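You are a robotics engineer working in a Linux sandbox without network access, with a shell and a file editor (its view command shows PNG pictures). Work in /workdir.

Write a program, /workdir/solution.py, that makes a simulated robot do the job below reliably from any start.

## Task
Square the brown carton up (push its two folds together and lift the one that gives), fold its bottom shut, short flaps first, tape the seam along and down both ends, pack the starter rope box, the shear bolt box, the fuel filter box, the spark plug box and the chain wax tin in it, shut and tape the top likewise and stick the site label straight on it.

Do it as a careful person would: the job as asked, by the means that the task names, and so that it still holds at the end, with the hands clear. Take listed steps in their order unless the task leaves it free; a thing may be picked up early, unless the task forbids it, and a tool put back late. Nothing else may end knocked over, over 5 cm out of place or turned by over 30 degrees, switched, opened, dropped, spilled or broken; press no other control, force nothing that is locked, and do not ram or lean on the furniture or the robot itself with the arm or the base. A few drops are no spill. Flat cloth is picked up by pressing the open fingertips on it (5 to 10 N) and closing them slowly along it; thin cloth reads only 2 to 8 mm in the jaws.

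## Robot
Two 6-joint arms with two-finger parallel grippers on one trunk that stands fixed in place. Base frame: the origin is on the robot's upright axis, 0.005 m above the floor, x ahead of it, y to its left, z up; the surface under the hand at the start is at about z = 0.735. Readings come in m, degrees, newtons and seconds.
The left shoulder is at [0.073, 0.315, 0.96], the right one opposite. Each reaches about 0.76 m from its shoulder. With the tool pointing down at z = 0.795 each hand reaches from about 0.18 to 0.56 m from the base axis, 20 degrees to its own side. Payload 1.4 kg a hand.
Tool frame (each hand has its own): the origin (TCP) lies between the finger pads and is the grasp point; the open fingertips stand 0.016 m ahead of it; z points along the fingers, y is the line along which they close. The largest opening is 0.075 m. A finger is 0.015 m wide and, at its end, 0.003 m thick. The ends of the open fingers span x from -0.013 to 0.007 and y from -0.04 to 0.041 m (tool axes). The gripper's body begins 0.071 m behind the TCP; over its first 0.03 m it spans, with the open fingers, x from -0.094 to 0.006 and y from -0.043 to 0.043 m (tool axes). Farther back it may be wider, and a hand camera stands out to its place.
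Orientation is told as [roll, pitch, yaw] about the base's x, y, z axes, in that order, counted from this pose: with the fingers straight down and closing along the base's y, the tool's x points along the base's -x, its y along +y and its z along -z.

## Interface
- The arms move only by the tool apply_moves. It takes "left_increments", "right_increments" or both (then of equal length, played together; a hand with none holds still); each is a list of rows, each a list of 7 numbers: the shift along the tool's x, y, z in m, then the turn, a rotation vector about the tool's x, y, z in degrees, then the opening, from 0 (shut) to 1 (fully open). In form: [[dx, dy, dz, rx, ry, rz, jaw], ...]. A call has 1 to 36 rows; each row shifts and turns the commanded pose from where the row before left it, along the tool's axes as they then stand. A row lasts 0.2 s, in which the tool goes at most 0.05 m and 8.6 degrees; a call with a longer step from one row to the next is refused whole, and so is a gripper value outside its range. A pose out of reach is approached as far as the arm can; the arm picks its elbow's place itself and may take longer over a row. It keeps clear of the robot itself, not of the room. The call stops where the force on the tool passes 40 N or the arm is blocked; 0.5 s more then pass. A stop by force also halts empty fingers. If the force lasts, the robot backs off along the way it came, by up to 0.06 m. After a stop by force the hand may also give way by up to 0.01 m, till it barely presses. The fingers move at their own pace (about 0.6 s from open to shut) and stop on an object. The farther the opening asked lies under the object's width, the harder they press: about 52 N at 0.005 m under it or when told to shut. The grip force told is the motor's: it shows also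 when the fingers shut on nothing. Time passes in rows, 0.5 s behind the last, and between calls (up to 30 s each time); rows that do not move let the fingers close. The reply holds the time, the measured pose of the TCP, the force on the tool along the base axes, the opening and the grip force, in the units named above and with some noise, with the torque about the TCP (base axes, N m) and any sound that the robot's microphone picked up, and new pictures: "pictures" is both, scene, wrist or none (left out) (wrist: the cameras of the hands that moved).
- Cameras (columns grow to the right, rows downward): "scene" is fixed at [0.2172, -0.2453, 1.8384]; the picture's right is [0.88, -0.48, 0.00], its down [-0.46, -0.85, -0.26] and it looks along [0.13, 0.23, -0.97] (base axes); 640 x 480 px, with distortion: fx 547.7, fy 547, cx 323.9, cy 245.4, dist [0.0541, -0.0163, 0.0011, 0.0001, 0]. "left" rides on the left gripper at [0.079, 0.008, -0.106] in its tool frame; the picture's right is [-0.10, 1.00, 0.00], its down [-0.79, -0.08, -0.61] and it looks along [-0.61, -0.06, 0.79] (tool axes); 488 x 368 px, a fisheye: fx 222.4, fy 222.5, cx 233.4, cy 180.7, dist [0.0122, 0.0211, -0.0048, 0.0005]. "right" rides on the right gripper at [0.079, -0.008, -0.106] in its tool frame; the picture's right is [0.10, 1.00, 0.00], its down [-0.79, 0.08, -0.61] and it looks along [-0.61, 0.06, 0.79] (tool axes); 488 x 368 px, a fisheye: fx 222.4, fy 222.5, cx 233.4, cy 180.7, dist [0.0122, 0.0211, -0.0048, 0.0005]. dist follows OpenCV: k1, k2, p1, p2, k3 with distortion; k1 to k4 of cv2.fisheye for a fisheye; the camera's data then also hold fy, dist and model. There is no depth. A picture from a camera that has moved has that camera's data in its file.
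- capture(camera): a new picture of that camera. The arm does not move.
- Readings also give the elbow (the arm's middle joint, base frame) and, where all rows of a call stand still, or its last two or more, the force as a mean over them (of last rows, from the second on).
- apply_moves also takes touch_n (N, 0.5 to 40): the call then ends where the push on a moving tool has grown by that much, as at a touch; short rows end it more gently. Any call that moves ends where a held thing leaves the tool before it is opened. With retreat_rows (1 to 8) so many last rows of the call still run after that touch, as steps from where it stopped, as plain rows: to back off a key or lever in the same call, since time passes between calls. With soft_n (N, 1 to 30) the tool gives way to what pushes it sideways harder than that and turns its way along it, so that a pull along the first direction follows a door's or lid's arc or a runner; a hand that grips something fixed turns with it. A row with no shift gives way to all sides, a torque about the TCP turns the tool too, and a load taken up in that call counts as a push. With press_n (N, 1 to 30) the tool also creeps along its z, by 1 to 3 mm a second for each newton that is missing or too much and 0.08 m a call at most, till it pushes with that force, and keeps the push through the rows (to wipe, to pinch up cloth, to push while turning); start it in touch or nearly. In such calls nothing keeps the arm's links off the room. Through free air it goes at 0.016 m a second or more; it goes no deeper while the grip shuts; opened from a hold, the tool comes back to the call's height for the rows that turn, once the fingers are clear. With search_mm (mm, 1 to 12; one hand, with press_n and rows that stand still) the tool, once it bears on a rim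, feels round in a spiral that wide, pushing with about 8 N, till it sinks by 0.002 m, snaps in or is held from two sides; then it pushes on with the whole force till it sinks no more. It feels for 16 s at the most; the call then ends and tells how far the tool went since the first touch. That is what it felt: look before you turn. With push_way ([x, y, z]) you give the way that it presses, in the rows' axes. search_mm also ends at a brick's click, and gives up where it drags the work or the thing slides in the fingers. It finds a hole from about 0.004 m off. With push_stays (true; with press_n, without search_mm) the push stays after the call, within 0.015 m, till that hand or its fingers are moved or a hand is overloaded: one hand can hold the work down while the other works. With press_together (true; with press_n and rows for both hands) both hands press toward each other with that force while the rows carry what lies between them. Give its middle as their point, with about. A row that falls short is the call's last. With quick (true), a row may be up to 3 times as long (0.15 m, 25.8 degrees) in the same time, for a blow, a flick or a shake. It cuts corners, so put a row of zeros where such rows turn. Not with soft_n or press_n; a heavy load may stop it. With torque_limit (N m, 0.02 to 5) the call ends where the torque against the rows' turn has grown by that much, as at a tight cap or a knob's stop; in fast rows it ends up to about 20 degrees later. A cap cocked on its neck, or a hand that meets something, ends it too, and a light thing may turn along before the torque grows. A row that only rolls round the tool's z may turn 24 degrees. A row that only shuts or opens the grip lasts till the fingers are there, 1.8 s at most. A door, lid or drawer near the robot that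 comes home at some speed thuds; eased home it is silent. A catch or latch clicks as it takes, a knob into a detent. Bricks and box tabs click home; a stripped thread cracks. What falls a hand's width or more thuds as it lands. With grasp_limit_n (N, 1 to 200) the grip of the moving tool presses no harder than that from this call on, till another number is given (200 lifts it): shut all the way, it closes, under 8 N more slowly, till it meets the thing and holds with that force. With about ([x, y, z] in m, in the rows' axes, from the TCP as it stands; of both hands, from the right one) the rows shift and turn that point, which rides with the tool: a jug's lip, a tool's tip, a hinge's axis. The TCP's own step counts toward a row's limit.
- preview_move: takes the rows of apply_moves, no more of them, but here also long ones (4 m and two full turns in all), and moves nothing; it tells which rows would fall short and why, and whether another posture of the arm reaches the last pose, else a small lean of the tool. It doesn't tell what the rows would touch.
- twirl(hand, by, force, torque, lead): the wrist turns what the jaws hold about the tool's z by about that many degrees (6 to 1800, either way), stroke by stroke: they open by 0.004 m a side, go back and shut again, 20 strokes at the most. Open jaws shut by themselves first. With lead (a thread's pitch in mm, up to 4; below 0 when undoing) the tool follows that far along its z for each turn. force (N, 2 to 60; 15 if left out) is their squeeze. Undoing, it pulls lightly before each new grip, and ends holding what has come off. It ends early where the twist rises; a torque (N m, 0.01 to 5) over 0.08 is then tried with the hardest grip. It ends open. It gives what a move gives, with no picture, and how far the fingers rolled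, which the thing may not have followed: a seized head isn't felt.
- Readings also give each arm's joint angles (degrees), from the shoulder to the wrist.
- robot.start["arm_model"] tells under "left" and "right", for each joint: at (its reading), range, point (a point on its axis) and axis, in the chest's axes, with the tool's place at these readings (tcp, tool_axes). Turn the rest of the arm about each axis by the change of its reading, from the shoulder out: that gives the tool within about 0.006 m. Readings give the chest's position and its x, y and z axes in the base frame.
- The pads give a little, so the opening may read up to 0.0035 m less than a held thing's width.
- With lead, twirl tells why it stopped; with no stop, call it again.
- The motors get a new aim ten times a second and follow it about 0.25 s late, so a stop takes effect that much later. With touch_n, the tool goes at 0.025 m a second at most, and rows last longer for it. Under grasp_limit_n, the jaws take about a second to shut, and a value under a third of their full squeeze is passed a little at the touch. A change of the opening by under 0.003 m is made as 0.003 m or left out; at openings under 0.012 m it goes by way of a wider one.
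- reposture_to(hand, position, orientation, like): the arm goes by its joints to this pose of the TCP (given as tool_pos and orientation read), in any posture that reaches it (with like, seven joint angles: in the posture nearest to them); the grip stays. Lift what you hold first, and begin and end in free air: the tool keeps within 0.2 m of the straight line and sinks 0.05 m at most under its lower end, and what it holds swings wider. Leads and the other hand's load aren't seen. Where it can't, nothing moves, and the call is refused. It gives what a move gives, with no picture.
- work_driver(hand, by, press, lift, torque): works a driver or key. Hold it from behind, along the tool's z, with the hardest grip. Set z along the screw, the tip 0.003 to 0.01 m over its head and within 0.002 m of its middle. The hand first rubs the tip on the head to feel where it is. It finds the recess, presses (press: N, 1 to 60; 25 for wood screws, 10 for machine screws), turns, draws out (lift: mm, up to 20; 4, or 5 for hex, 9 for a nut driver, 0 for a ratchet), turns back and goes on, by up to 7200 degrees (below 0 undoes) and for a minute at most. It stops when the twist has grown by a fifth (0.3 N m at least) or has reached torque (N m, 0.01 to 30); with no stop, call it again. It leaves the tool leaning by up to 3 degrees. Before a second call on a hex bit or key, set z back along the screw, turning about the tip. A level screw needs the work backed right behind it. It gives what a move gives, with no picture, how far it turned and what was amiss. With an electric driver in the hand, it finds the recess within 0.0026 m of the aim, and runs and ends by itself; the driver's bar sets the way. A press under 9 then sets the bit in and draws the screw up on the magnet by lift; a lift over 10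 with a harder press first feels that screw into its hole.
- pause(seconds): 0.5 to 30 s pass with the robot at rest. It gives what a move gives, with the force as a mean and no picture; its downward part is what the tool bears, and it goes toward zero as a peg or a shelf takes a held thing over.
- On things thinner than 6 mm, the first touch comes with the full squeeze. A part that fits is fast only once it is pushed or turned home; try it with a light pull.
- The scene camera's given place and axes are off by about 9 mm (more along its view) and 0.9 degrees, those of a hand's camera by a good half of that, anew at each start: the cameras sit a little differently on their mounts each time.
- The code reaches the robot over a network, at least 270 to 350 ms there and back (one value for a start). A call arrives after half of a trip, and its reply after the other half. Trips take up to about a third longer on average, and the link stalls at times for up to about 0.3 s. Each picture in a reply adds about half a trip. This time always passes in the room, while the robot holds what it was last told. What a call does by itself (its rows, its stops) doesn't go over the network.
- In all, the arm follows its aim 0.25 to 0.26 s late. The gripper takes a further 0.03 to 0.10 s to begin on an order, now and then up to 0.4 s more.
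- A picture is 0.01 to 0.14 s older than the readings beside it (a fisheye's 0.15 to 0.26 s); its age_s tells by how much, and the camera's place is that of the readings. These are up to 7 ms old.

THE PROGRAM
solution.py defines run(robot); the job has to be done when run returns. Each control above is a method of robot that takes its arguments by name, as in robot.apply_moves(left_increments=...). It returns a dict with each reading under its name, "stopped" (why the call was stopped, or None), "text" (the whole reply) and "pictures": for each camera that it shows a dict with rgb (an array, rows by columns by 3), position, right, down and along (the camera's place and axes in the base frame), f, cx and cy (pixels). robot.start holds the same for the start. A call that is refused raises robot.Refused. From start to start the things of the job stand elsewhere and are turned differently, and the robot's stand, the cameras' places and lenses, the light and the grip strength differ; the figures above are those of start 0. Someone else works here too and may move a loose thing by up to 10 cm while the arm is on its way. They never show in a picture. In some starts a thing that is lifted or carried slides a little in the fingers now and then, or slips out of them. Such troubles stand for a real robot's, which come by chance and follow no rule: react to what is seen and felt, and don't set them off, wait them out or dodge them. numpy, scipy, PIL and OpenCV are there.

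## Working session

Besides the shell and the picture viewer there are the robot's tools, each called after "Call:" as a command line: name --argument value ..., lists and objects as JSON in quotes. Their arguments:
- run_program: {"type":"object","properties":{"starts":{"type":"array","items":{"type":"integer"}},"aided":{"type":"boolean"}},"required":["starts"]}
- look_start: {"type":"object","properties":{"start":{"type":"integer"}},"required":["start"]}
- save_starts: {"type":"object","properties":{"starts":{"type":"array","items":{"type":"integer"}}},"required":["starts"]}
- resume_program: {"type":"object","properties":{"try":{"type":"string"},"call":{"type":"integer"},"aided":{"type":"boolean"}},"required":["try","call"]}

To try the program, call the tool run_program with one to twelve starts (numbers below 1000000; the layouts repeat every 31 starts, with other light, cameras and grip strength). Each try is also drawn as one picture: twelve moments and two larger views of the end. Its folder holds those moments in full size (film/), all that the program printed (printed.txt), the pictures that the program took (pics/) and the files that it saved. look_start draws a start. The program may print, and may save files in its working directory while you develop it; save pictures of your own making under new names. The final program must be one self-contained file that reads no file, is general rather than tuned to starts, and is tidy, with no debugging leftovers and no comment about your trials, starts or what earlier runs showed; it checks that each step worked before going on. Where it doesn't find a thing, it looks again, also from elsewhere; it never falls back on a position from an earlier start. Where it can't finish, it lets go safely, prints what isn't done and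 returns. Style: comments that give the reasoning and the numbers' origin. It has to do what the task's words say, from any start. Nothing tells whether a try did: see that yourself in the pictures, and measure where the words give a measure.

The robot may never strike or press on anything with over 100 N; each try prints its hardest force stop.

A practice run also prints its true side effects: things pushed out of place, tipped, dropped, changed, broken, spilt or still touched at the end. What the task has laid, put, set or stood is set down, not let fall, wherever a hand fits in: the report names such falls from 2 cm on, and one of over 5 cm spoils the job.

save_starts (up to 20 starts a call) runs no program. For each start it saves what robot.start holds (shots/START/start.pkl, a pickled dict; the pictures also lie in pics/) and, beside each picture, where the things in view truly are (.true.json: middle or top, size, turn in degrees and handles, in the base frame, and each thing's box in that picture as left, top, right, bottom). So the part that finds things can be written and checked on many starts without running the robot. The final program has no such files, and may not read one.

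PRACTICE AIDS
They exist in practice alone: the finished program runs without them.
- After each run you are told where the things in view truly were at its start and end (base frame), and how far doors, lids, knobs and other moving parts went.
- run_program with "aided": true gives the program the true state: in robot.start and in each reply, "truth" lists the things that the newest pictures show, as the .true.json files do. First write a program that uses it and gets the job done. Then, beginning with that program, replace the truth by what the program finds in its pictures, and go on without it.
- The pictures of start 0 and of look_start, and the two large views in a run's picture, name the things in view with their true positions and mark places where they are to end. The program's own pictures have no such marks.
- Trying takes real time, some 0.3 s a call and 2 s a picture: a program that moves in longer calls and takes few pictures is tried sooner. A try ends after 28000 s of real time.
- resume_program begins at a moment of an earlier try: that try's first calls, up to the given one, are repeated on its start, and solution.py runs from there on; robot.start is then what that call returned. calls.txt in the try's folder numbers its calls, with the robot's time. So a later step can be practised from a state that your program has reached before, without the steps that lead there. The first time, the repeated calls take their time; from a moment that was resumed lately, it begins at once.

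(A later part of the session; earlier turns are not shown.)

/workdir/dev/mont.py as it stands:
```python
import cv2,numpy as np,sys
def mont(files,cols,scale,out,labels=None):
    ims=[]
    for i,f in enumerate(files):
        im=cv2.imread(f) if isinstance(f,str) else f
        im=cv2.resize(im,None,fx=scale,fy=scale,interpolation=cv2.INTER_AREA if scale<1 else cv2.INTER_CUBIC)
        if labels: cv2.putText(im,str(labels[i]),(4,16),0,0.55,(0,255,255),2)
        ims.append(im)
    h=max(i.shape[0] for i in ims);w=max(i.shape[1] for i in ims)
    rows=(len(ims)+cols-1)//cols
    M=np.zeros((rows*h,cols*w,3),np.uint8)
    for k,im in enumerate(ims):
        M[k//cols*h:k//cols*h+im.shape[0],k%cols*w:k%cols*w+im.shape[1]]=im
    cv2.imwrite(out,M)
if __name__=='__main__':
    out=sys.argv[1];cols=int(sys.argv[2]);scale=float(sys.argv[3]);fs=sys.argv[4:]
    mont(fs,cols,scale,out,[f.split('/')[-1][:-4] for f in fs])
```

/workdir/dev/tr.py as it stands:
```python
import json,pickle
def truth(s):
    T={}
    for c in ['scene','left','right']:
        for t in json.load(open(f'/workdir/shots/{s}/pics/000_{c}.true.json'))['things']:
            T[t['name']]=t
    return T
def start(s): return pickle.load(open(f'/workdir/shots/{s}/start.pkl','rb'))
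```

View /workdir/v/m2.png

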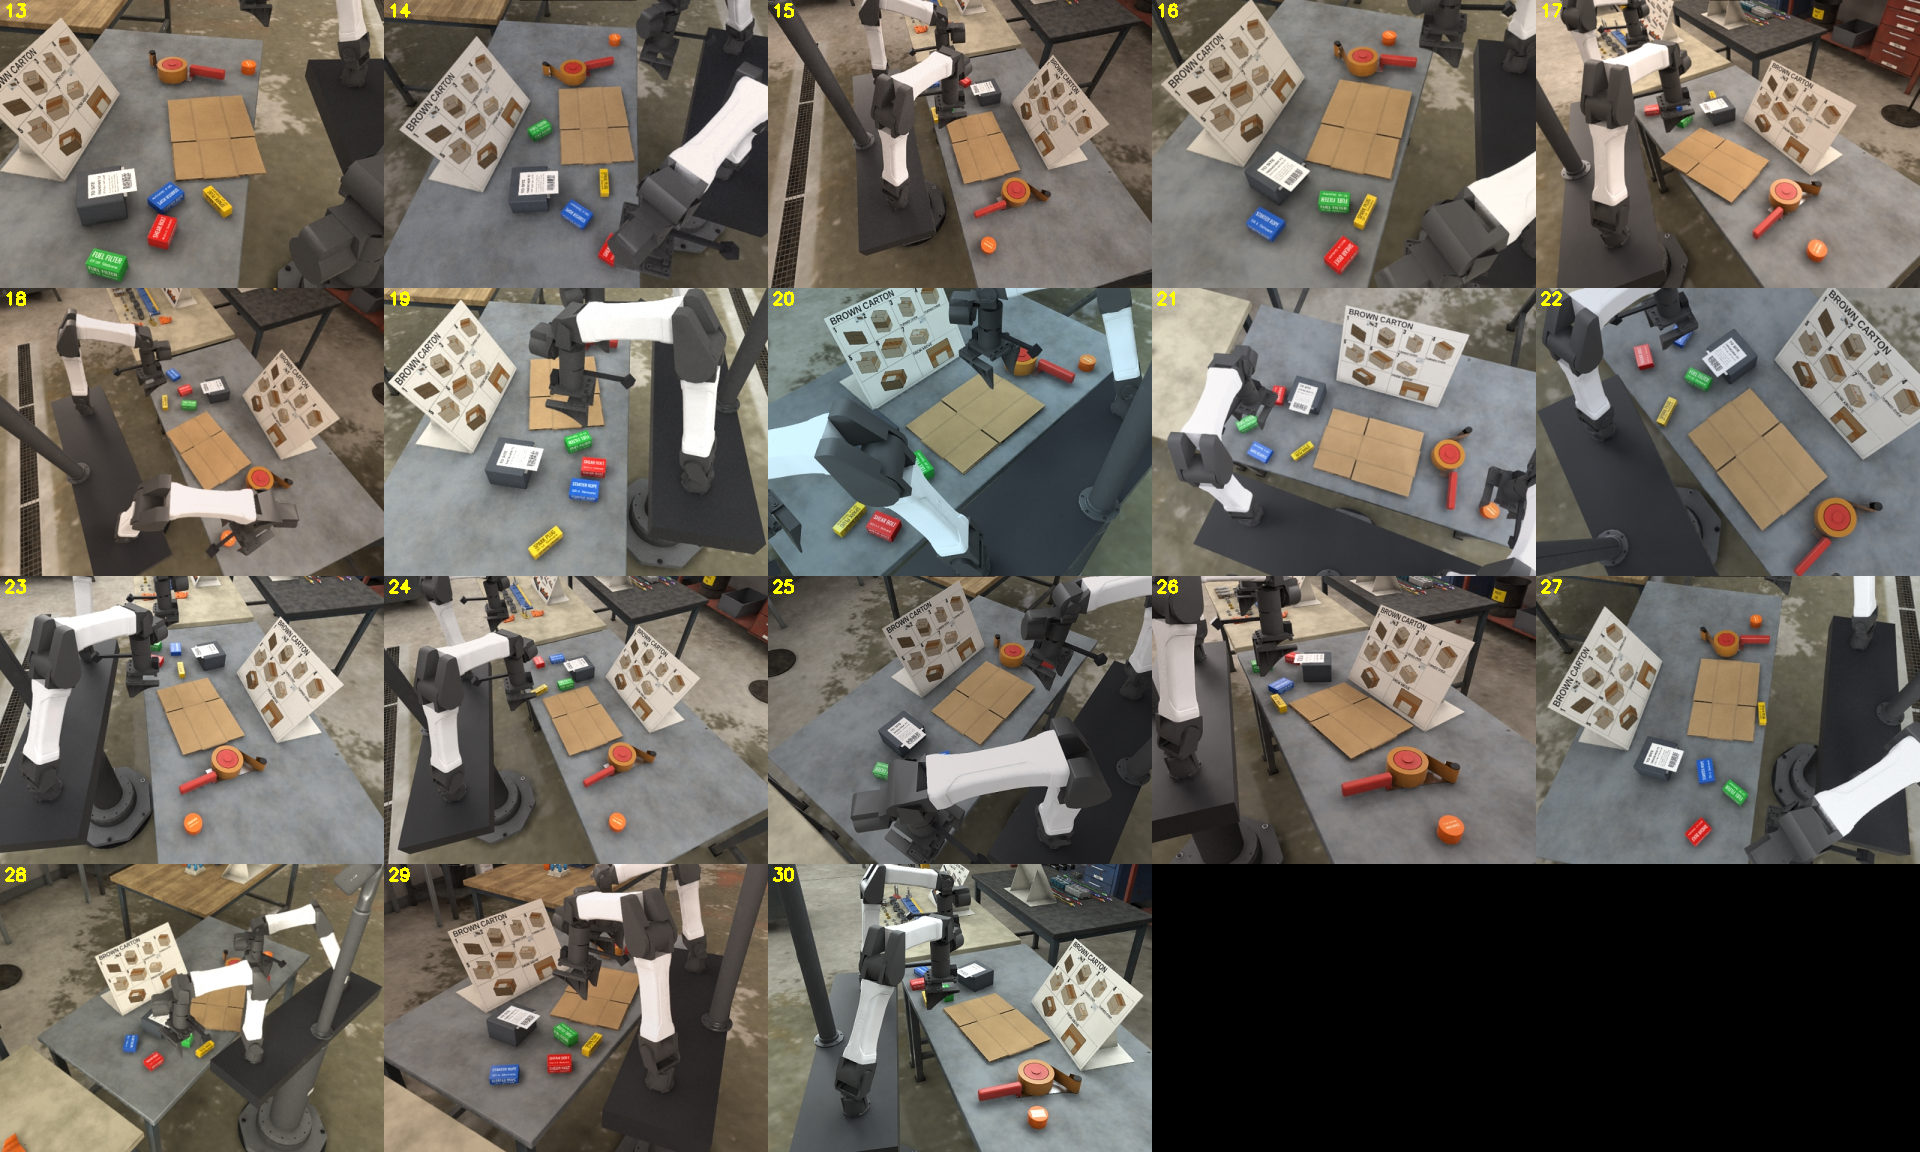

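```bash
cd /workdir; python3 - <<'E'
import sys;sys.path.insert(0,'/workdir/dev')
from tr import *
names=set()
for s in range(31):
    T=truth(s);names|=set(T)
    def f(k,*a):
        r=[[t.get(x) for x in a] for n,t in T.items() if k in n]
        return str(r[0] if r else None).replace(' ','').replace('[[','[').replace('0.','.')
    d=start(s);c=d['pictures']['scene']
    print(s,f('inside','top','yaw'),'G',f('gun','centre','yaw'),'L',f('label','centre','yaw'),'tin',f('tin','centre'),c['position'].round(2),int(c['f']))
print(names)
import numpy as np
for n in sorted(names):
    z=[truth(s)[n].get('size') for s in range(31) if n in truth(s)]
    if z[0]: print(n,len(z),np.min(z,0),np.max(z,0))
for s in [9,21]:
  for n,t in truth(s).items():
    if 'carton' in n: print({k:v for k,v in t.items() if k not in('box','moves','shut_open')})
E
```

```text
0 [.428,.096,.814],-97.0] G [.451,-.296,.764],11.0] L [.487,.297,.81],-84.0] tin [.37,-.466,.753]] [ 0.22 -0.25  1.84] 547
1 [.464,.071,.814],-92.0] G None L [.581,.305,.811],-88.0] tin [.535,-.483,.753]] [ 0.52 -0.65  1.65] 377
2 [.448,.205,.815],-8.0] G [.581,-.146,.765],16.0] L [.558,.443,.812],-8.0] tin [.453,-.314,.754]] [0.12 0.84 1.55] 512
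3 [.383,-.06,.82],-6.0] G None L [.542,.187,.817],-74.0] tin [.5,-.513,.759]] [ 0.21 -0.77  1.53] 544
4 [.347,-.001,.821],-109.0] G [.451,-.324,.771],-2.0] L [.534,.197,.817],-83.0] tin [.383,-.511,.76]] [-0.29 -0.76  2.32] 647
5 [.397,.187,.812],-62.0] G [.545,-.124,.763],11.0] L [.542,.478,.809],-94.0] tin [.66,-.261,.751]] [-0.41  1.    2.13] 647
6 [.294,-.128,.825],-89.0] G None L [.542,-.002,.821],-105.0] tin [.166,-.647,.764]] [0.33 0.5  1.69] 513
7 [.433,-.007,.81],-99.0] G None L [.616,.181,.806],-99.0] tin [.293,-.494,.749]] [0.34 0.66 1.58] 612
8 [.436,.014,.811],-114.0] G [.392,-.367,.761],-5.0] L [.584,.201,.807],-77.0] tin [.414,-.569,.75]] [0.35 0.68 1.38] 576
9 [.384,-.096,.827],-67.0] G [.486,-.388,.778],-13.0] L [.642,.148,.824],-95.0] tin [.571,-.555,.766]] [0.24 0.48 1.72] 559
10 [.382,.029,.825],-101.0] G None L [.569,.213,.822],-101.0] tin [.207,-.452,.764]] [0.06 1.21 2.04] 647
11 [.333,.209,.826],-79.0] G None L [.561,.429,.822],-74.0] tin [.606,-.359,.765]] [-0.24  0.99  1.71] 647
12 [.438,.033,.813],-79.0] G None L [.542,.274,.81],-79.0] tin [.509,-.464,.752]] [ 0.44 -0.67  1.62] 421
13 [.436,-.118,.82],-84.0] G [.584,-.518,.771],-19.0] L [.742,.076,.817],-78.0] tin [.34,-.551,.759]] [0.54 0.73 1.53] 647
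14 [.41,.209,.825],-67.0] G None L [.54,.498,.821],-67.0] tin [.546,-.352,.764]] [0.27 0.87 1.59] 492
15 [.399,.006,.813],-9.0] G None L [.55,.22,.81],-9.0] tin [.332,-.509,.752]] [ 0.2  -0.67  1.68] 398
16 [.453,.011,.825],-94.0] G [.506,-.357,.776],1.0] L [.653,.2,.822],-113.0] tin [.47,-.524,.764]] [0.36 0.71 1.59] 596
17 [.348,.02,.823],-58.0] G None L [.516,.252,.819],-85.0] tin [.591,-.493,.762]] [ 0.21 -0.76  1.56] 460
18 [.445,-.016,.815],-85.0] G [.574,-.351,.765],-6.0] L [.687,.193,.811],-103.0] tin [.37,-.476,.754]] [ 0.22 -0.52  1.7 ] 372
19 [.407,-.034,.825],-77.0] G None L [.523,.267,.822],-91.0] tin [.397,-.584,.764]] [0.27 0.76 1.55] 533
20 [.363,-.015,.815],-91.0] G None L [.517,.196,.811],-91.0] tin [.289,-.526,.754]] [-0.13  0.53  1.62] 647
21 [.369,.097,.813],-87.0] G [.456,-.268,.764],9.0] L [.508,.319,.81],-87.0] tin [.352,-.437,.752]] [ 0.12 -0.01  1.85] 506
22 [.36,.115,.823],-8.0] G [.492,-.236,.773],16.0] L [.47,.353,.819],-8.0] tin [.385,-.442,.762]] [ 0.22 -0.1   1.9 ] 631
23 [.44,.127,.809],-73.0] G None L [.569,.394,.805],-75.0] tin [.453,-.39,.748]] [ 0.44 -0.64  1.55] 426
24 [.492,.072,.827],-8.0] G None L [.601,.31,.824],-8.0] tin [.555,-.491,.766]] [ 0.36 -0.71  1.62] 396
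25 [.466,.02,.819],-93.0] G None L [.603,.276,.816],-94.0] tin [.388,-.487,.758]] [0.11 0.6  1.63] 468
26 [.456,-.007,.826],-7.0] G None L [.465,.257,.822],-105.0] tin [.608,-.568,.765]] [ 0.25 -0.95  1.42] 563
27 [.478,.047,.813],-84.0] G [.55,-.296,.763],11.0] L [.669,.297,.809],-93.0] tin [.483,-.448,.752]] [0.36 0.58 1.7 ] 472
28 [.376,.114,.812],-54.0] G None L [.499,.384,.809],-76.0] tin [.511,-.364,.751]] [-0.47  1.11  2.02] 647
29 [.327,-.088,.826],-88.0] G None L [.538,.153,.823],-97.0] tin [.219,-.616,.765]] [-0.    1.01  1.59] 647
30 [.447,.193,.826],-71.0] G None L [.476,.44,.823],-6.0] tin [.538,-.328,.765]] [ 0.24 -1.02  1.62] 647
{'shear bolt box', 'brown carton', 'brown carton right top flap', 'brown carton left top flap', 'brown carton right bottom flap', 'brown carton left bottom flap', 'label feeder', 'brown carton back bottom flap', 'red tape gun', 'chain wax tin', 'brown carton right wall', 'brown carton back top flap', 'brown carton back wall', 'brown carton left wall', 'spark plug box', 'brown carton front bottom flap', 'brown carton inside', 'site label', 'fuel filter box', 'brown carton front top flap', 'starter rope box'}
brown carton 25 [0.22  0.101 0.004] [0.22  0.101 0.004]
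brown carton inside 31 [0.208 0.138] [0.208 0.138]
chain wax tin 31 [0.054 0.054 0.035] [0.054 0.054 0.035]
fuel filter box 31 [0.078 0.04  0.038] [0.078 0.04  0.038]
label feeder 13 [0.12  0.118 0.075] [0.12  0.118 0.075]
red tape gun 12 [0.307 0.125 0.058] [0.307 0.125 0.058]
shear bolt box 31 [0.07  0.048 0.03 ] [0.07  0.048 0.03 ]
site label 31 [0.076 0.114 0.   ] [0.076 0.114 0.   ]
spark plug box 31 [0.088 0.026 0.026] [0.088 0.026 0.026]
starter rope box 31 [0.08  0.054 0.024] [0.08  0.054 0.024]
{'name': 'brown carton', 'centre': [0.425, -0.078, 0.75], 'size': [0.22, 0.101, 0.004], 'yaw': -67.0, 'tilt': 0, 'foot_top_z': [0.749, 0.752]}
{'name': 'brown carton inside', 'top': [0.384, -0.096, 0.827], 'size': [0.208, 0.138], 'yaw': -67.0}
{'name': 'brown carton back bottom flap', 'centre': [0.403, -0.251, 0.759], 'handles': [[0.39, -0.296, 0.759]], 'axis': [0.39, -0.92, 0.0], 'pivot': [0.438, -0.236, 0.759], 'now': 0.0}
{'name': 'brown carton back wall', 'centre': [0.484, -0.216, 0.759], 'axis': [-0.92, -0.39, 0.0], 'pivot': [0.528, -0.317, 0.758], 'now': 178.0}
{'name': 'brown carton', 'centre': [0.414, 0.099, 0.737], 'size': [0.22, 0.101, 0.004], 'yaw': -87.0, 'tilt': 0, 'foot_top_z': [0.735, 0.738]}
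{'name': 'brown carton inside', 'top': [0.369, 0.097, 0.813], 'size': [0.208, 0.138], 'yaw': -87.0}
{'name': 'brown carton left bottom flap', 'centre': [0.327, 0.13, 0.743], 'handles': [[0.299, 0.104, 0.744]], 'axis': [0.05, -1.0, 0.03], 'pivot': [0.365, 0.132, 0.743], 'now': 0.0}
{'name': 'brown carton left wall', 'centre': [0.412, 0.134, 0.743], 'axis': [-1.0, -0.05, 0.0], 'pivot': [0.416, 0.059, 0.744], 'now': 2.0}
{'name': 'brown carton right bottom flap', 'centre': [0.339, -0.09, 0.739], 'handles': [[0.308, -0.068, 0.738]], 'axis': [-0.05, 1.0, -0.03], 'pivot': [0.377, -0.088, 0.739], 'now': -0.0}
{'name': 'brown carton front bottom flap', 'centre': [0.325, 0.094, 0.737], 'handles': [[0.294, 0.128, 0.737]], 'axis': [-0.05, 1.0, 0.0], 'pivot': [0.363, 0.096, 0.737], 'now': 0.0}
{'name': 'brown carton right wall', 'centre': [0.423, -0.086, 0.739], 'axis': [-1.0, -0.05, 0.0], 'pivot': [0.419, -0.011, 0.738], 'now': 2.0}
{'name': 'brown carton left top flap', 'centre': [0.497, 0.138, 0.743], 'handles': [[0.527, 0.14, 0.743]], 'axis': [-0.05, 1.0, -0.03], 'pivot': [0.459, 0.136, 0.743], 'now': 0.0}
```

```bash
cd /workdir; cat > dev/lib0.py <<'E'
import time, pickle
import numpy as np, cv2
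from scipy.spatial.transform import Rotation as Rot
R0=np.diag([-1.,1.,-1.])
def rpy2R(o): return Rot.from_euler('xyz',o,degrees=True).as_matrix()@R0
def R2rpy(R): return Rot.from_matrix(R@R0).as_euler('xyz',degrees=True)
def unit(v): v=np.asarray(v,float); return v/np.linalg.norm(v)
def rot(ax,deg): return Rot.from_rotvec(unit(ax)*np.radians(deg)).as_matrix()
def frame(z,x):
    z=unit(z); x=np.asarray(x,float); x=unit(x-z*(x@z)); return np.column_stack([x,np.cross(z,x),z])
class Bot:
    def __init__(s,robot):
        s.r=robot; s.last=robot.start; s.cmd={}; s.jaw={}
        for h in('left','right'):
            s.cmd[h]=s.pose(h); s.jaw[h]=min(1,s.last[h+'_finger_gap']/0.075)
    def pose(s,h): return np.array(s.last[h+'_tool_pos']),rpy2R(s.last[h+'_orientation'])
    def rows(s,h,p,R,jaw,n):
        p0,Ra=s.cmd[h]; rv=Rot.from_matrix(Ra.T@R).as_rotvec()/n; out=[]; Rc=Ra
        for i in range(n):
            out.append([*(Rc.T@(p-p0)/n),*np.degrees(rv),jaw]); Rc=Rc@Rot.from_rotvec(rv).as_matrix()
        return [[float(x) for x in r] for r in out]
    def go(s,step=0.03,**k):
        T={h:k.pop(h) for h in('left','right') if h in k}; n=1
        for h,(p,R,j) in T.items():
            n=max(n,int(np.ceil(np.linalg.norm(p-s.cmd[h][0])/step)),int(np.ceil(np.degrees(Rot.from_matrix(s.cmd[h][1].T@R).magnitude())/7)))
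        n=min(n,36)
        s.last=s.r.apply_moves(**{h+'_increments':s.rows(h,np.array(p),R,j,n) for h,(p,R,j) in T.items()},**k)
        for h,(p,R,j) in T.items(): s.cmd[h]=(np.array(p,float),R); s.jaw[h]=j
        for h in T:
            p,R=s.pose(h); print(h,'t',s.last['t'],'err mm',((p-s.cmd[h][0])*1000).round(1),'deg',np.degrees(Rot.from_matrix(R@s.cmd[h][1].T).as_rotvec()).round(1),'F',s.last[h+'_force'],s.last['stopped'])
        return s.last
E
cat > dev/e1.py <<'E'
def run(robot):
    import os
    print(os.getcwd(), [a for a in dir(robot) if not a.startswith('_')])
    b=Bot(robot); t0=time.time()
    D=R0
    r=b.go(right=([0.46,-0.30,0.87],D,1),left=([0.42,0.32,0.88],D,1),pictures='both'); print(r['text']); print(list(r.keys())); print(time.time()-t0)
    r=b.go(right=([0.46,-0.30,0.87],D,1),left=([0.42,0.32,0.88],D,1)); print(r['text']); print(time.time()-t0)
    r=b.go(right=([0.46,-0.30,0.87],D,1),left=([0.42,0.32,0.88],D,1)); print(time.time()-t0)
    R=rot([0,1,0],-15)@D
    r=b.go(right=([0.60,-0.31,0.83],R,1),left=([0.39,0.29,0.81],rot([0,1,0],-40)@D,1),pictures='both'); print(time.time()-t0)
    r=b.go(right=([0.55,-0.42,0.86],R,1),left=([0.39,0.40,0.88],rot([0,1,0],-20)@D,1)); print(time.time()-t0)
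    Rr=rot([0,0,1],80)@rot([0,1,0],-35)@D
    Rl=rot([0,0,1],-80)@rot([0,1,0],-45)@D
    r=b.go(right=([0.55,-0.40,0.80],Rr,1),left=([0.46,0.39,0.83],Rl,1),pictures='both'); print(time.time()-t0)
    r=b.go(right=([0.58,-0.38,0.775],Rr,1),pictures='both'); print(time.time()-t0)
    r=b.go(right=([0.50,-0.35,0.9],D,1),left=([0.45,0.3,0.95],rot([0,1,0],-30)@D,1)); print(time.time()-t0)
    Rr=rot([0,0,1],-60)@rot([0,1,0],-25)@D
    r=b.go(right=([0.57,-0.26,0.82],Rr,1),left=([0.62,0.12,0.92],rot([0,0,1],-15)@rot([0,1,0],-60)@D,1),pictures='both'); print(time.time()-t0)
    print(robot.preview_move(right_increments=[[0,0,-0.1,0,0,0,1],[0,0,-0.3,0,0,0,1]]))
    r=robot.capture(camera='scene'); print(r.keys(), r['text']); print(r.get('truth'))
    r=robot.pause(seconds=10); print(time.time()-t0)
E
cat dev/lib0.py dev/e1.py > solution.py
```

```text
(no output)
```

Call:
run_program --starts '[0]' --aided true

```text
start 0: the program ran to its end; ended at 34 s after 12 calls; force stops 0; side effects: none; picture: runs/003_start0/film.png
truly, at the start (base frame, m): starter rope box middle [0.285, 0.084, 0.747], turned 69.0 degrees; brown carton inside top [0.428, 0.096, 0.814], turned -97.0 degrees; shear bolt box middle [0.244, 0.434, 0.75], turned -151.0 degrees; fuel filter box middle [0.38, 0.435, 0.754], turned -156.0 degrees; spark plug box middle [0.293, 0.236, 0.748], turned -94.0 degrees; chain wax tin middle [0.37, -0.466, 0.753], turned -73.0 degrees; site label middle [0.487, 0.297, 0.81], turned -84.0 degrees; red tape gun middle [0.451, -0.296, 0.764], turned 11.0 degrees; brown carton right wall middle [0.45, -0.094, 0.739], turned to 2.0 degrees (shut 90.0, open 0.0); brown carton right bottom flap middle [0.366, -0.083, 0.739], turned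 to -0.0 degrees (shut 90.0, open 0.0); brown carton right top flap middle [0.535, -0.103, 0.739], turned to -0.0 degrees (shut 90.0, open 0.0); brown carton back wall middle [0.455, -0.058, 0.746], turned to 178.0 degrees (shut 90.0, open 0.0); brown carton back bottom flap middle [0.366, -0.048, 0.746], turned to 0.0 degrees (shut 90.0, open 0.0); brown carton back top flap middle [0.543, -0.069, 0.746], turned to 0.0 degrees (shut 90.0, open 0.0)
truly, at the end (base frame, m): starter rope box middle [0.285, 0.084, 0.747], turned 69.0 degrees; brown carton inside top [0.428, 0.096, 0.814], turned -97.0 degrees; shear bolt box middle [0.244, 0.434, 0.75], turned -151.0 degrees; fuel filter box middle [0.38, 0.435, 0.754], turned -156.0 degrees; spark plug box middle [0.293, 0.236, 0.748], turned -94.0 degrees; chain wax tin middle [0.37, -0.466, 0.753], turned -73.0 degrees; site label middle [0.487, 0.297, 0.81], turned -84.0 degrees; red tape gun middle [0.451, -0.296, 0.764], turned 11.0 degrees; brown carton left top flap middle [0.561, 0.115, 0.743], turned to 0.0 degrees (shut 90.0, open 0.0); leaflet middle [0.767, 0.063, 0.868], turned -73.0 degrees; brown carton front top flap middle [0.561, 0.08, 0.737], turned to 0.0 degrees (shut 90.0, open 0.0); brown carton back top flap middle [0.543, -0.069, 0.746], turned to 0.0 degrees (shut 90.0, open 0.0); brown carton left wall middle [0.476, 0.125, 0.743], turned to 2.0 degrees (shut 90.0, open 0.0); brown carton back wall middle [0.455, -0.058, 0.746], turned to 178.0 degrees (shut 90.0, open 0.0); label feeder middle [0.513, 0.3, 0.773], turned -84.0 degrees; brown carton left bottom flap middle [0.392, 0.135, 0.743], turned to 0.0 degrees (shut 90.0, open 0.0)
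truly, parts that move: brown carton right wall turns from 90 (shut) to 0 (open) degrees: 2 at the start, 2 to 2 on the way, 2 at the end; brown carton right bottom flap turns from 90 (shut) to 0 (open) degrees: -0 at the start, -0 to -0 on the way, -0 at the end; brown carton right top flap turns from 90 (shut) to 0 (open) degrees: -0 at the start, -0 to -0 on the way, -0 at the end; brown carton back wall turns from 90 (shut) to 0 (open) degrees: 178 at the start, 178 to 178 on the way, 178 at the end; brown carton back bottom flap turns from 90 (shut) to 0 (open) degrees: 0 at the start, 0 to 0 on the way, 0 at the end; brown carton back top flap turns from 90 (shut) to 0 (open) degrees: 0 at the start, 0 to 0 on the way, 0 at the end; brown carton left bottom flap turns from 90 (shut) to 0 (open) degrees: 0 at the start, 0 to 0 on the way, 0 at the end; brown carton left wall turns from 90 (shut) to 0 (open) degrees: 2 at the start, 2 to 2 on the way, 2 at the end
38], 'yaw': -97.0}, {'name': 'shear bolt box', 'centre': [0.244, 0.434, 0.75], 'size': [0.07, 0.048, 0.03], 'yaw': -151.0, 'tilt': 0, 'foot_top_z': [0.735, 0.765]}, {'name': 'fuel filter box', 'centre': [0.38, 0.435, 0.754], 'size': [0.078, 0.04, 0.038], 'yaw': -156.0, 'tilt': 0, 'foot_top_z': [0.735, 0.773]}, {'name': 'spark plug box', 'centre': [0.293, 0.236, 0.748], 'size': [0.088, 0.026, 0.026], 'yaw': -94.0, 'tilt': 0, 'foot_top_z': [0.735, 0.761]}, {'name': 'chain wax tin', 'centre': [0.37, -0.466, 0.753], 'size': [0.054, 0.054, 0.035], 'yaw': -73.0, 'tilt': 0, 'foot_top_z': [0.735, 0.77]}, {'name': 'site label', 'centre': [0.487, 0.297, 0.81], 'size': [0.076, 0.114, 0.0], 'yaw': -84.0, 'tilt': 0, 'foot_top_z': [0.81, 0.811]}, {'name': 'red tape gun', 'centre': [0.451, -0.296, 0.764], 'size': [0.307,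 0.125, 0.058], 'yaw': 11.0, 'tilt': 0, 'foot_top_z': [0.735, 0.793], 'handles': [[0.363, -0.331, 0.764]]}, {'name': 'brown carton left top flap', 'centre': [0.561, 0.115, 0.743], 'handles': [[0.59, 0.112, 0.743]], 'moves': 'turns', 'axis': [0.12, 0.99, -0.03], 'pivot': [0.523, 0.12, 0.743], 'now': 0.0, 'shut_open': [90.0, 0.0]}, {'name': 'leaflet', 'centre': [0.767, 0.063, 0.868], 'size': [0.42, 0.193, 0.265], 'yaw': -73.0, 'tilt': 0, 'foot_top_z': [0.735, 1.0]}, {'name': 'brown carton front top flap', 'centre': [0.561, 0.08, 0.737], 'handles': [[0.59, 0.076, 0.737]], 'moves': 'turns', 'axis': [-0.12, -0.99, 0.0], 'pivot': [0.523, 0.084, 0.737], 'now': 0.0, 'shut_open': [90.0, 0.0]}, {'name': 'brown carton back top flap', 'centre': [0.543, -0.069, 0.746], 'handles': [[0.572, -0.073, 0.746]], 'moves': 'turns', 'axis': [0.12, 0.99, 0.0], 'pivot': [0.505, -0.064, 0.746], 'now': 0.0, 'shut_open': [90.0, 0.0]}, {'name': 'brown carton left wall', 'centre': [0.476, 0.125, 0.743], 'moves': 'turns', 'axis': [-0.99, 0.12, 0.0], 'pivot': [0.468, 0.051, 0.744], 'now': 2.0, 'shut_open': [90.0, 0.0]}, {'name': 'brown carton back wall', 'centre': [0.455, -0.058, 0.746], 'moves': 'turns', 'axis': [-0.99, 0.12, 0.0], 'pivot': [0.442, -0.168, 0.744], 'now': 178.0, 'shut_open': [90.0, 0.0]}, {'name': 'label feeder', 'centre': [0.513, 0.3, 0.773], 'size': [0.12, 0.118, 0.075], 'yaw': -84.0, 'tilt': 0, 'foot_top_z': [0.735, 0.81]}, {'name': 'brown carton left bottom flap', 'centre': [0.392, 0.135, 0.743], 'handles': [[0.36, 0.115, 0.744]], 'moves': 'turns', 'axis': [-0.12, -0.99, 0.03], 'pivot': [0.43, 0.131, 0.743], 'now': 0.0, 'shut_open': [90.0, 0.0]}]
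22.934437036514282
```

```bash
cd /workdir; ls -R runs/003_start0 | head -70 | tr '\n' ' '; cut -c1-700 runs/003_start0/printed.txt; cat runs/003_start0/calls.txt | cut -c1-200
```

```text
runs/003_start0: calls.txt film film.png pics printed.txt solution.py  runs/003_start0/film: 00_0s.png 01_3s.png 02_3s.png 03_8s.png 04_13s.png 05_15s.png 06_15s.png 07_22s.png 08_23s.png 09_34s.png 10_34s.png 11_34s.png  runs/003_start0/pics: 000_left.json 000_left.png 000_right.json 000_right.png 000_scene.json 000_scene.png 001_left.json 001_left.png 001_right.json 001_right.png 001_scene.json 001_scene.png 004_left.json 004_left.png 004_right.json 004_right.png 004_scene.json 004_scene.png 006_left.json 006_left.png 006_right.json 006_right.png 006_scene.json 006_scene.png 007_right.json 007_right.png 007_scene.json 007_scene.png 009_left.json 009_left.png 009_right.json 009_right.png 009_scene.json 009_scene.png 011_scene.json 011_scene.png /workdir/runs/003_start0 ['Refused', 'start']
left t 2.9 err mm [-4.3  1.4  2. ] deg [-0.1  0.4  0. ] F [-4.0, 0.1, 0.5] None
right t 2.9 err mm [-4.2 -3.5  2.9] deg [-0.2  0.3  0.3] F [-5.1, -0.8, -0.1] None
t: 2.9
left_tool_pos: [0.4157, 0.3214, 0.882]
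left_orientation: [-0.1, 0.4, 0.0]
left_force: [-4.0, 0.1, 0.5]
left_ft_torque: [-0.05, 0.02, -0.02]
left_finger_gap: 0.075
left_gripper_force: 0.1
left_joint angles: [-3.1, 31.5, 0.0, 86.8, 62.1, 89.9, -3.1]
left_elbow: [0.218, 0.3082, 1.1851]
right_tool_pos: [0.4558, -0.3035, 0.8729]
right_orientation: [-0.2, 0.3, 0.3]
right_force: [-5.1, -0.8, -0.1]
right_ft_torque: [-0.01, 0.02, 0.04]
right_finger_gap: 0.075
right_gripper_force: 0.1
right_joint angles: [-0.4, 41.0, 0.0, 73.3, 66.0, 90.2, -0.6]
right_elbow: [0.2531, -0.301, 1.1589]
left joints allow a turn about the tool's z of: [120.0, -120.0]
right joints allow a turn about the tool's z of: [120.0, -120.0]
chest position: [0.0, -0.0001, 0.9601]
chest axes: [[1.0, 0.0, 0.0], [0.0, 1.0, 0.0], [0.0, 0.0, 1.0]]
['stopped', 'text', 't', 'left_tool_pos', 'left_orientation', 'left_force', 'left_ft_torque', 'left_finger_gap', 'left_gripper_force', 'left_joint angles', 'left_elbow', 'right_tool_pos', 'right_orientation', 'right_force', 'right_ft_torque', 'right_finger_gap', 'right_gripper_force', 'right_joint angles', 'right_elbow', "left joints allow a turn about the tool's z of", "right joints allow a turn about the tool's z of", 'chest position', 'chest axes', 'truth', 'pictures']
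2.854306936264038
left t 4.5 err mm [-4.2  1.1  2. ] deg [-0.1  0.4  0. ] F [-3.5, -0.4, -1.3] None
right t 4.5 err mm [-4.3 -3.3  2.9] deg [-0.2  0.3  0.3] F [-2.7, -0.3, -0.7] None
t: 4.5
left_tool_pos: [0.4158, 0.3211, 0.882]
left_orientation: [-0.1, 0.4, 0.0]
left_force: [-3.5, -0.4, -1.3]
left_mean force: [-3.31, 0.29, -0.29]
left_ft_torque: [-0.04, 0.04, 0.0]
left_finger_gap: 0.075
left_gripper_force: 0.1
left_joint angles: [-3.0, 31.4, 0.0, 86.8, 62.1, 89.9, -3.1]
left_elbow: [0.218, 0.3082, 1.1851]
right_tool_pos: [0.4557, -0.3033, 0.8729]
right_orientation: [-0.2, 0.3, 0.3]
right_force: [-2.7, -0.3, -0.7]
right_mean force: [-3.99, -0.35, -0.4]
right_ft_torque: [0.0, 0.03, 0.01]
right_finger_gap: 0.075
right_gripper_force: 0.1
right_joint angles: [-0.3, 41.0, 0.0, 73.3, 66.0, 90.2, -0.6]
right_elbow: [0.2531, -0.301, 1.1589]
left joints allow a turn about the tool's z of: [120.0, -120.0]
right joints allow a turn about the tool's z of: [120.0, -120.0]
chest position: [0.0, -0.0001, 0.9601]
chest axes: [[1.0, 0.0, 0.0], [0.0, 1.0, 0.0], [0.0, 0.0, 1.0]]
3.6835317611694336
left t 5.6 err mm [-4.2  1.1  2. ] deg [-0.1  0.4  0. ] F [-3.7, -1.2, -1.4] None
right t 5.6 err mm [-4.3 -3.3  2.9] deg [-0.2  0.3  0.3] F [-3.7, -0.5, 0.0] None
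4.287715911865234
left t 7.7 err mm [ 1.   0.5 -2. ] deg [ 0.   0.5 -0.1] F [3.2, 0.5, -1.5] None
right t 7.7 err mm [2.  1.4 9.1] deg [-0.3 -0.9 -0.2] F [-8.5, 0.1, 0.4] None
6.725651264190674
left t 10.1 err mm [-1.6 -2.3 -0.2] deg [ 0.3 -0.5  0.2] F [-4.3, -1.9, -1.4] None
right t 10.1 err mm [ 0.3  1.  -6.1] deg [-0.2  0.9 -0.4] F [3.3, -0.4, 0.4] None
7.928825378417969
left t 13.3 err mm [-1.2 -0.5  1.7] deg [ 0.6 -0.   0.2] F [-4.6, -2.4, 1.1] None
right t 13.3 err mm [0.4 0.9 4.2] deg [-0.5 -0.4  0.1] F [-2.5, 1.6, -0.2] None
10.982835531234741
right t 15.2 err mm [ 1.1 -3.5  5.7] deg [-0.7 -0.9  0.2] F [-6.5, 1.8, 1.4] None
12.749881505966187
left t 19.0 err mm [-2.4  0.9 -7.9] deg [ 0.   0.7 -0.1] F [-0.3, -0.1, -2.5] None
right t 19.0 err mm [-0.9 -0.9  3.3] deg [ 0.3 -0.6  0.4] F [-6.8, 0.4, -1.5] None
14.606706619262695
left t 21.9 err mm [-3.6  3.3 -0.7] deg [0.1 0.7 0.3] F [-4.7, 2.4, -0.3] None
right t 21.9 err mm [-2.7 -1.3  4.6] deg [ 0.4 -0.1  0.4] F [-6.6, -1.2, -0.9] None
17.097334623336792
{'stopped': None, 'text': 'right hand would fall short: row 2 (row 2: joint 4 at its end (1 is at the shoulder); short by 0.241 m and 0.0 degrees; no clear posture reaches the last pose from here)', 'right hand would fall short': 'row 2 (row 2: joint 4 at its end (1 is at the shoulder); short by 0.241 m and 0.0 degrees; no clear posture reaches the last pose from here)', 'truth': [{'name': 'starter rope box', 'centre': [0.285, 0.084, 0.747], 'size': [0.08, 0.054, 0.024], 'yaw': 69.0, 'tilt': 0, 'foot_top_z': [0.735, 0.759]}, {'name': 'brown carton inside', 'top': [0.428, 0.096, 0.814], 'size': [0.208, 0.138], 'yaw': -97.0}, {'name': 'shear bolt box', 'centre': [0.244, 0.434, 0.75], 'size': [
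dict_keys(['stopped', 'text', 'taken', 'truth', 'pictures']) taken
[{'name': 'starter rope box', 'centre': [0.285, 0.084, 0.747], 'size': [0.08, 0.054, 0.024], 'yaw': 69.0, 'tilt': 0, 'foot_top_z': [0.735, 0.759]}, {'name': 'brown carton inside', 'top': [0.428, 0.096, 0.814], 'size': [0.208, 0.138], 'yaw': -97.0}, {'name': 'shear bolt box', 'centre': [0.244, 0.434, 0.75], 'size': [0.07, 0.048, 0.03], 'yaw': -151.0, 'tilt': 0, 'foot_top_z': [0.735, 0.765]}, {'name': 'fuel filter box', 'centre': [0.38, 0.435, 0.754], 'size': [0.078, 0.04, 0.038], 'yaw': -156.0, 'tilt': 0, 'foot_top_z': [0.735, 0.773]}, {'name': 'spark plug box', 'centre': [0.293, 0.236, 0.748], 'size': [0.088, 0.026, 0.026], 'yaw': -94.0, 'tilt': 0, 'foot_top_z': [0.735, 0.761]}, {'name': 'ch
22.934437036514282
1 2.9 s apply_moves
2 4.5 s apply_moves
3 5.6 s apply_moves
4 7.7 s apply_moves
5 10.1 s apply_moves
6 13.3 s apply_moves
7 15.2 s apply_moves
8 19.0 s apply_moves
9 21.9 s apply_moves
10 22.8 s preview_move
11 23.1 s capture
12 34.1 s pause
```

View /workdir/runs/003_start0/film.png

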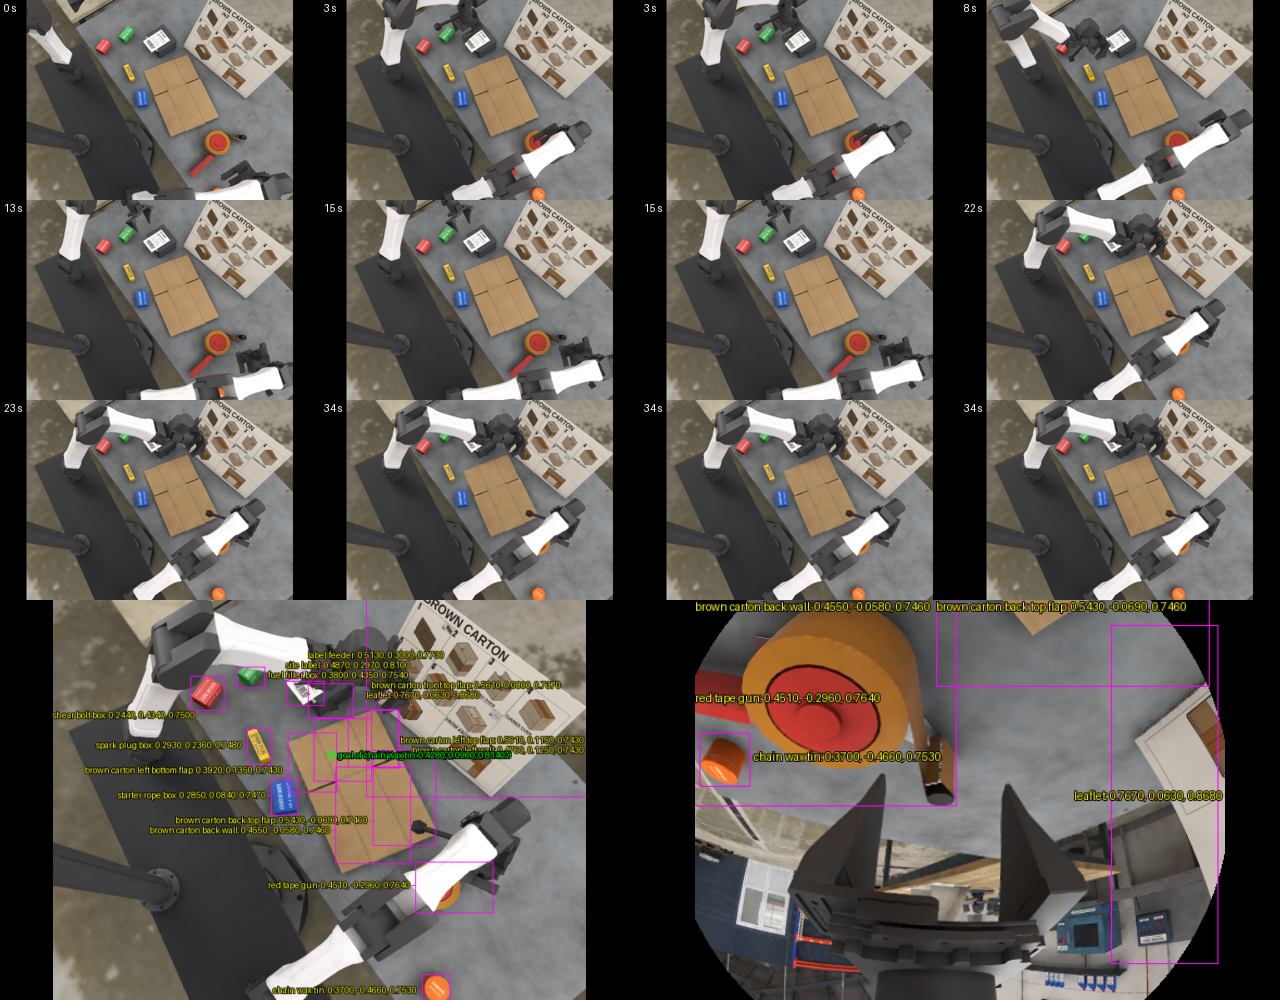

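```bash
cd /workdir; P=runs/003_start0/pics; python3 dev/mont.py v/a.png 2 2 $P/001_right.png $P/004_right.png $P/006_right.png $P/007_right.png;  python3 dev/mont.py v/b.png 2 1.7 $P/001_left.png $P/004_left.png $P/006_left.png $P/009_left.png
```

```text
(no output)
```

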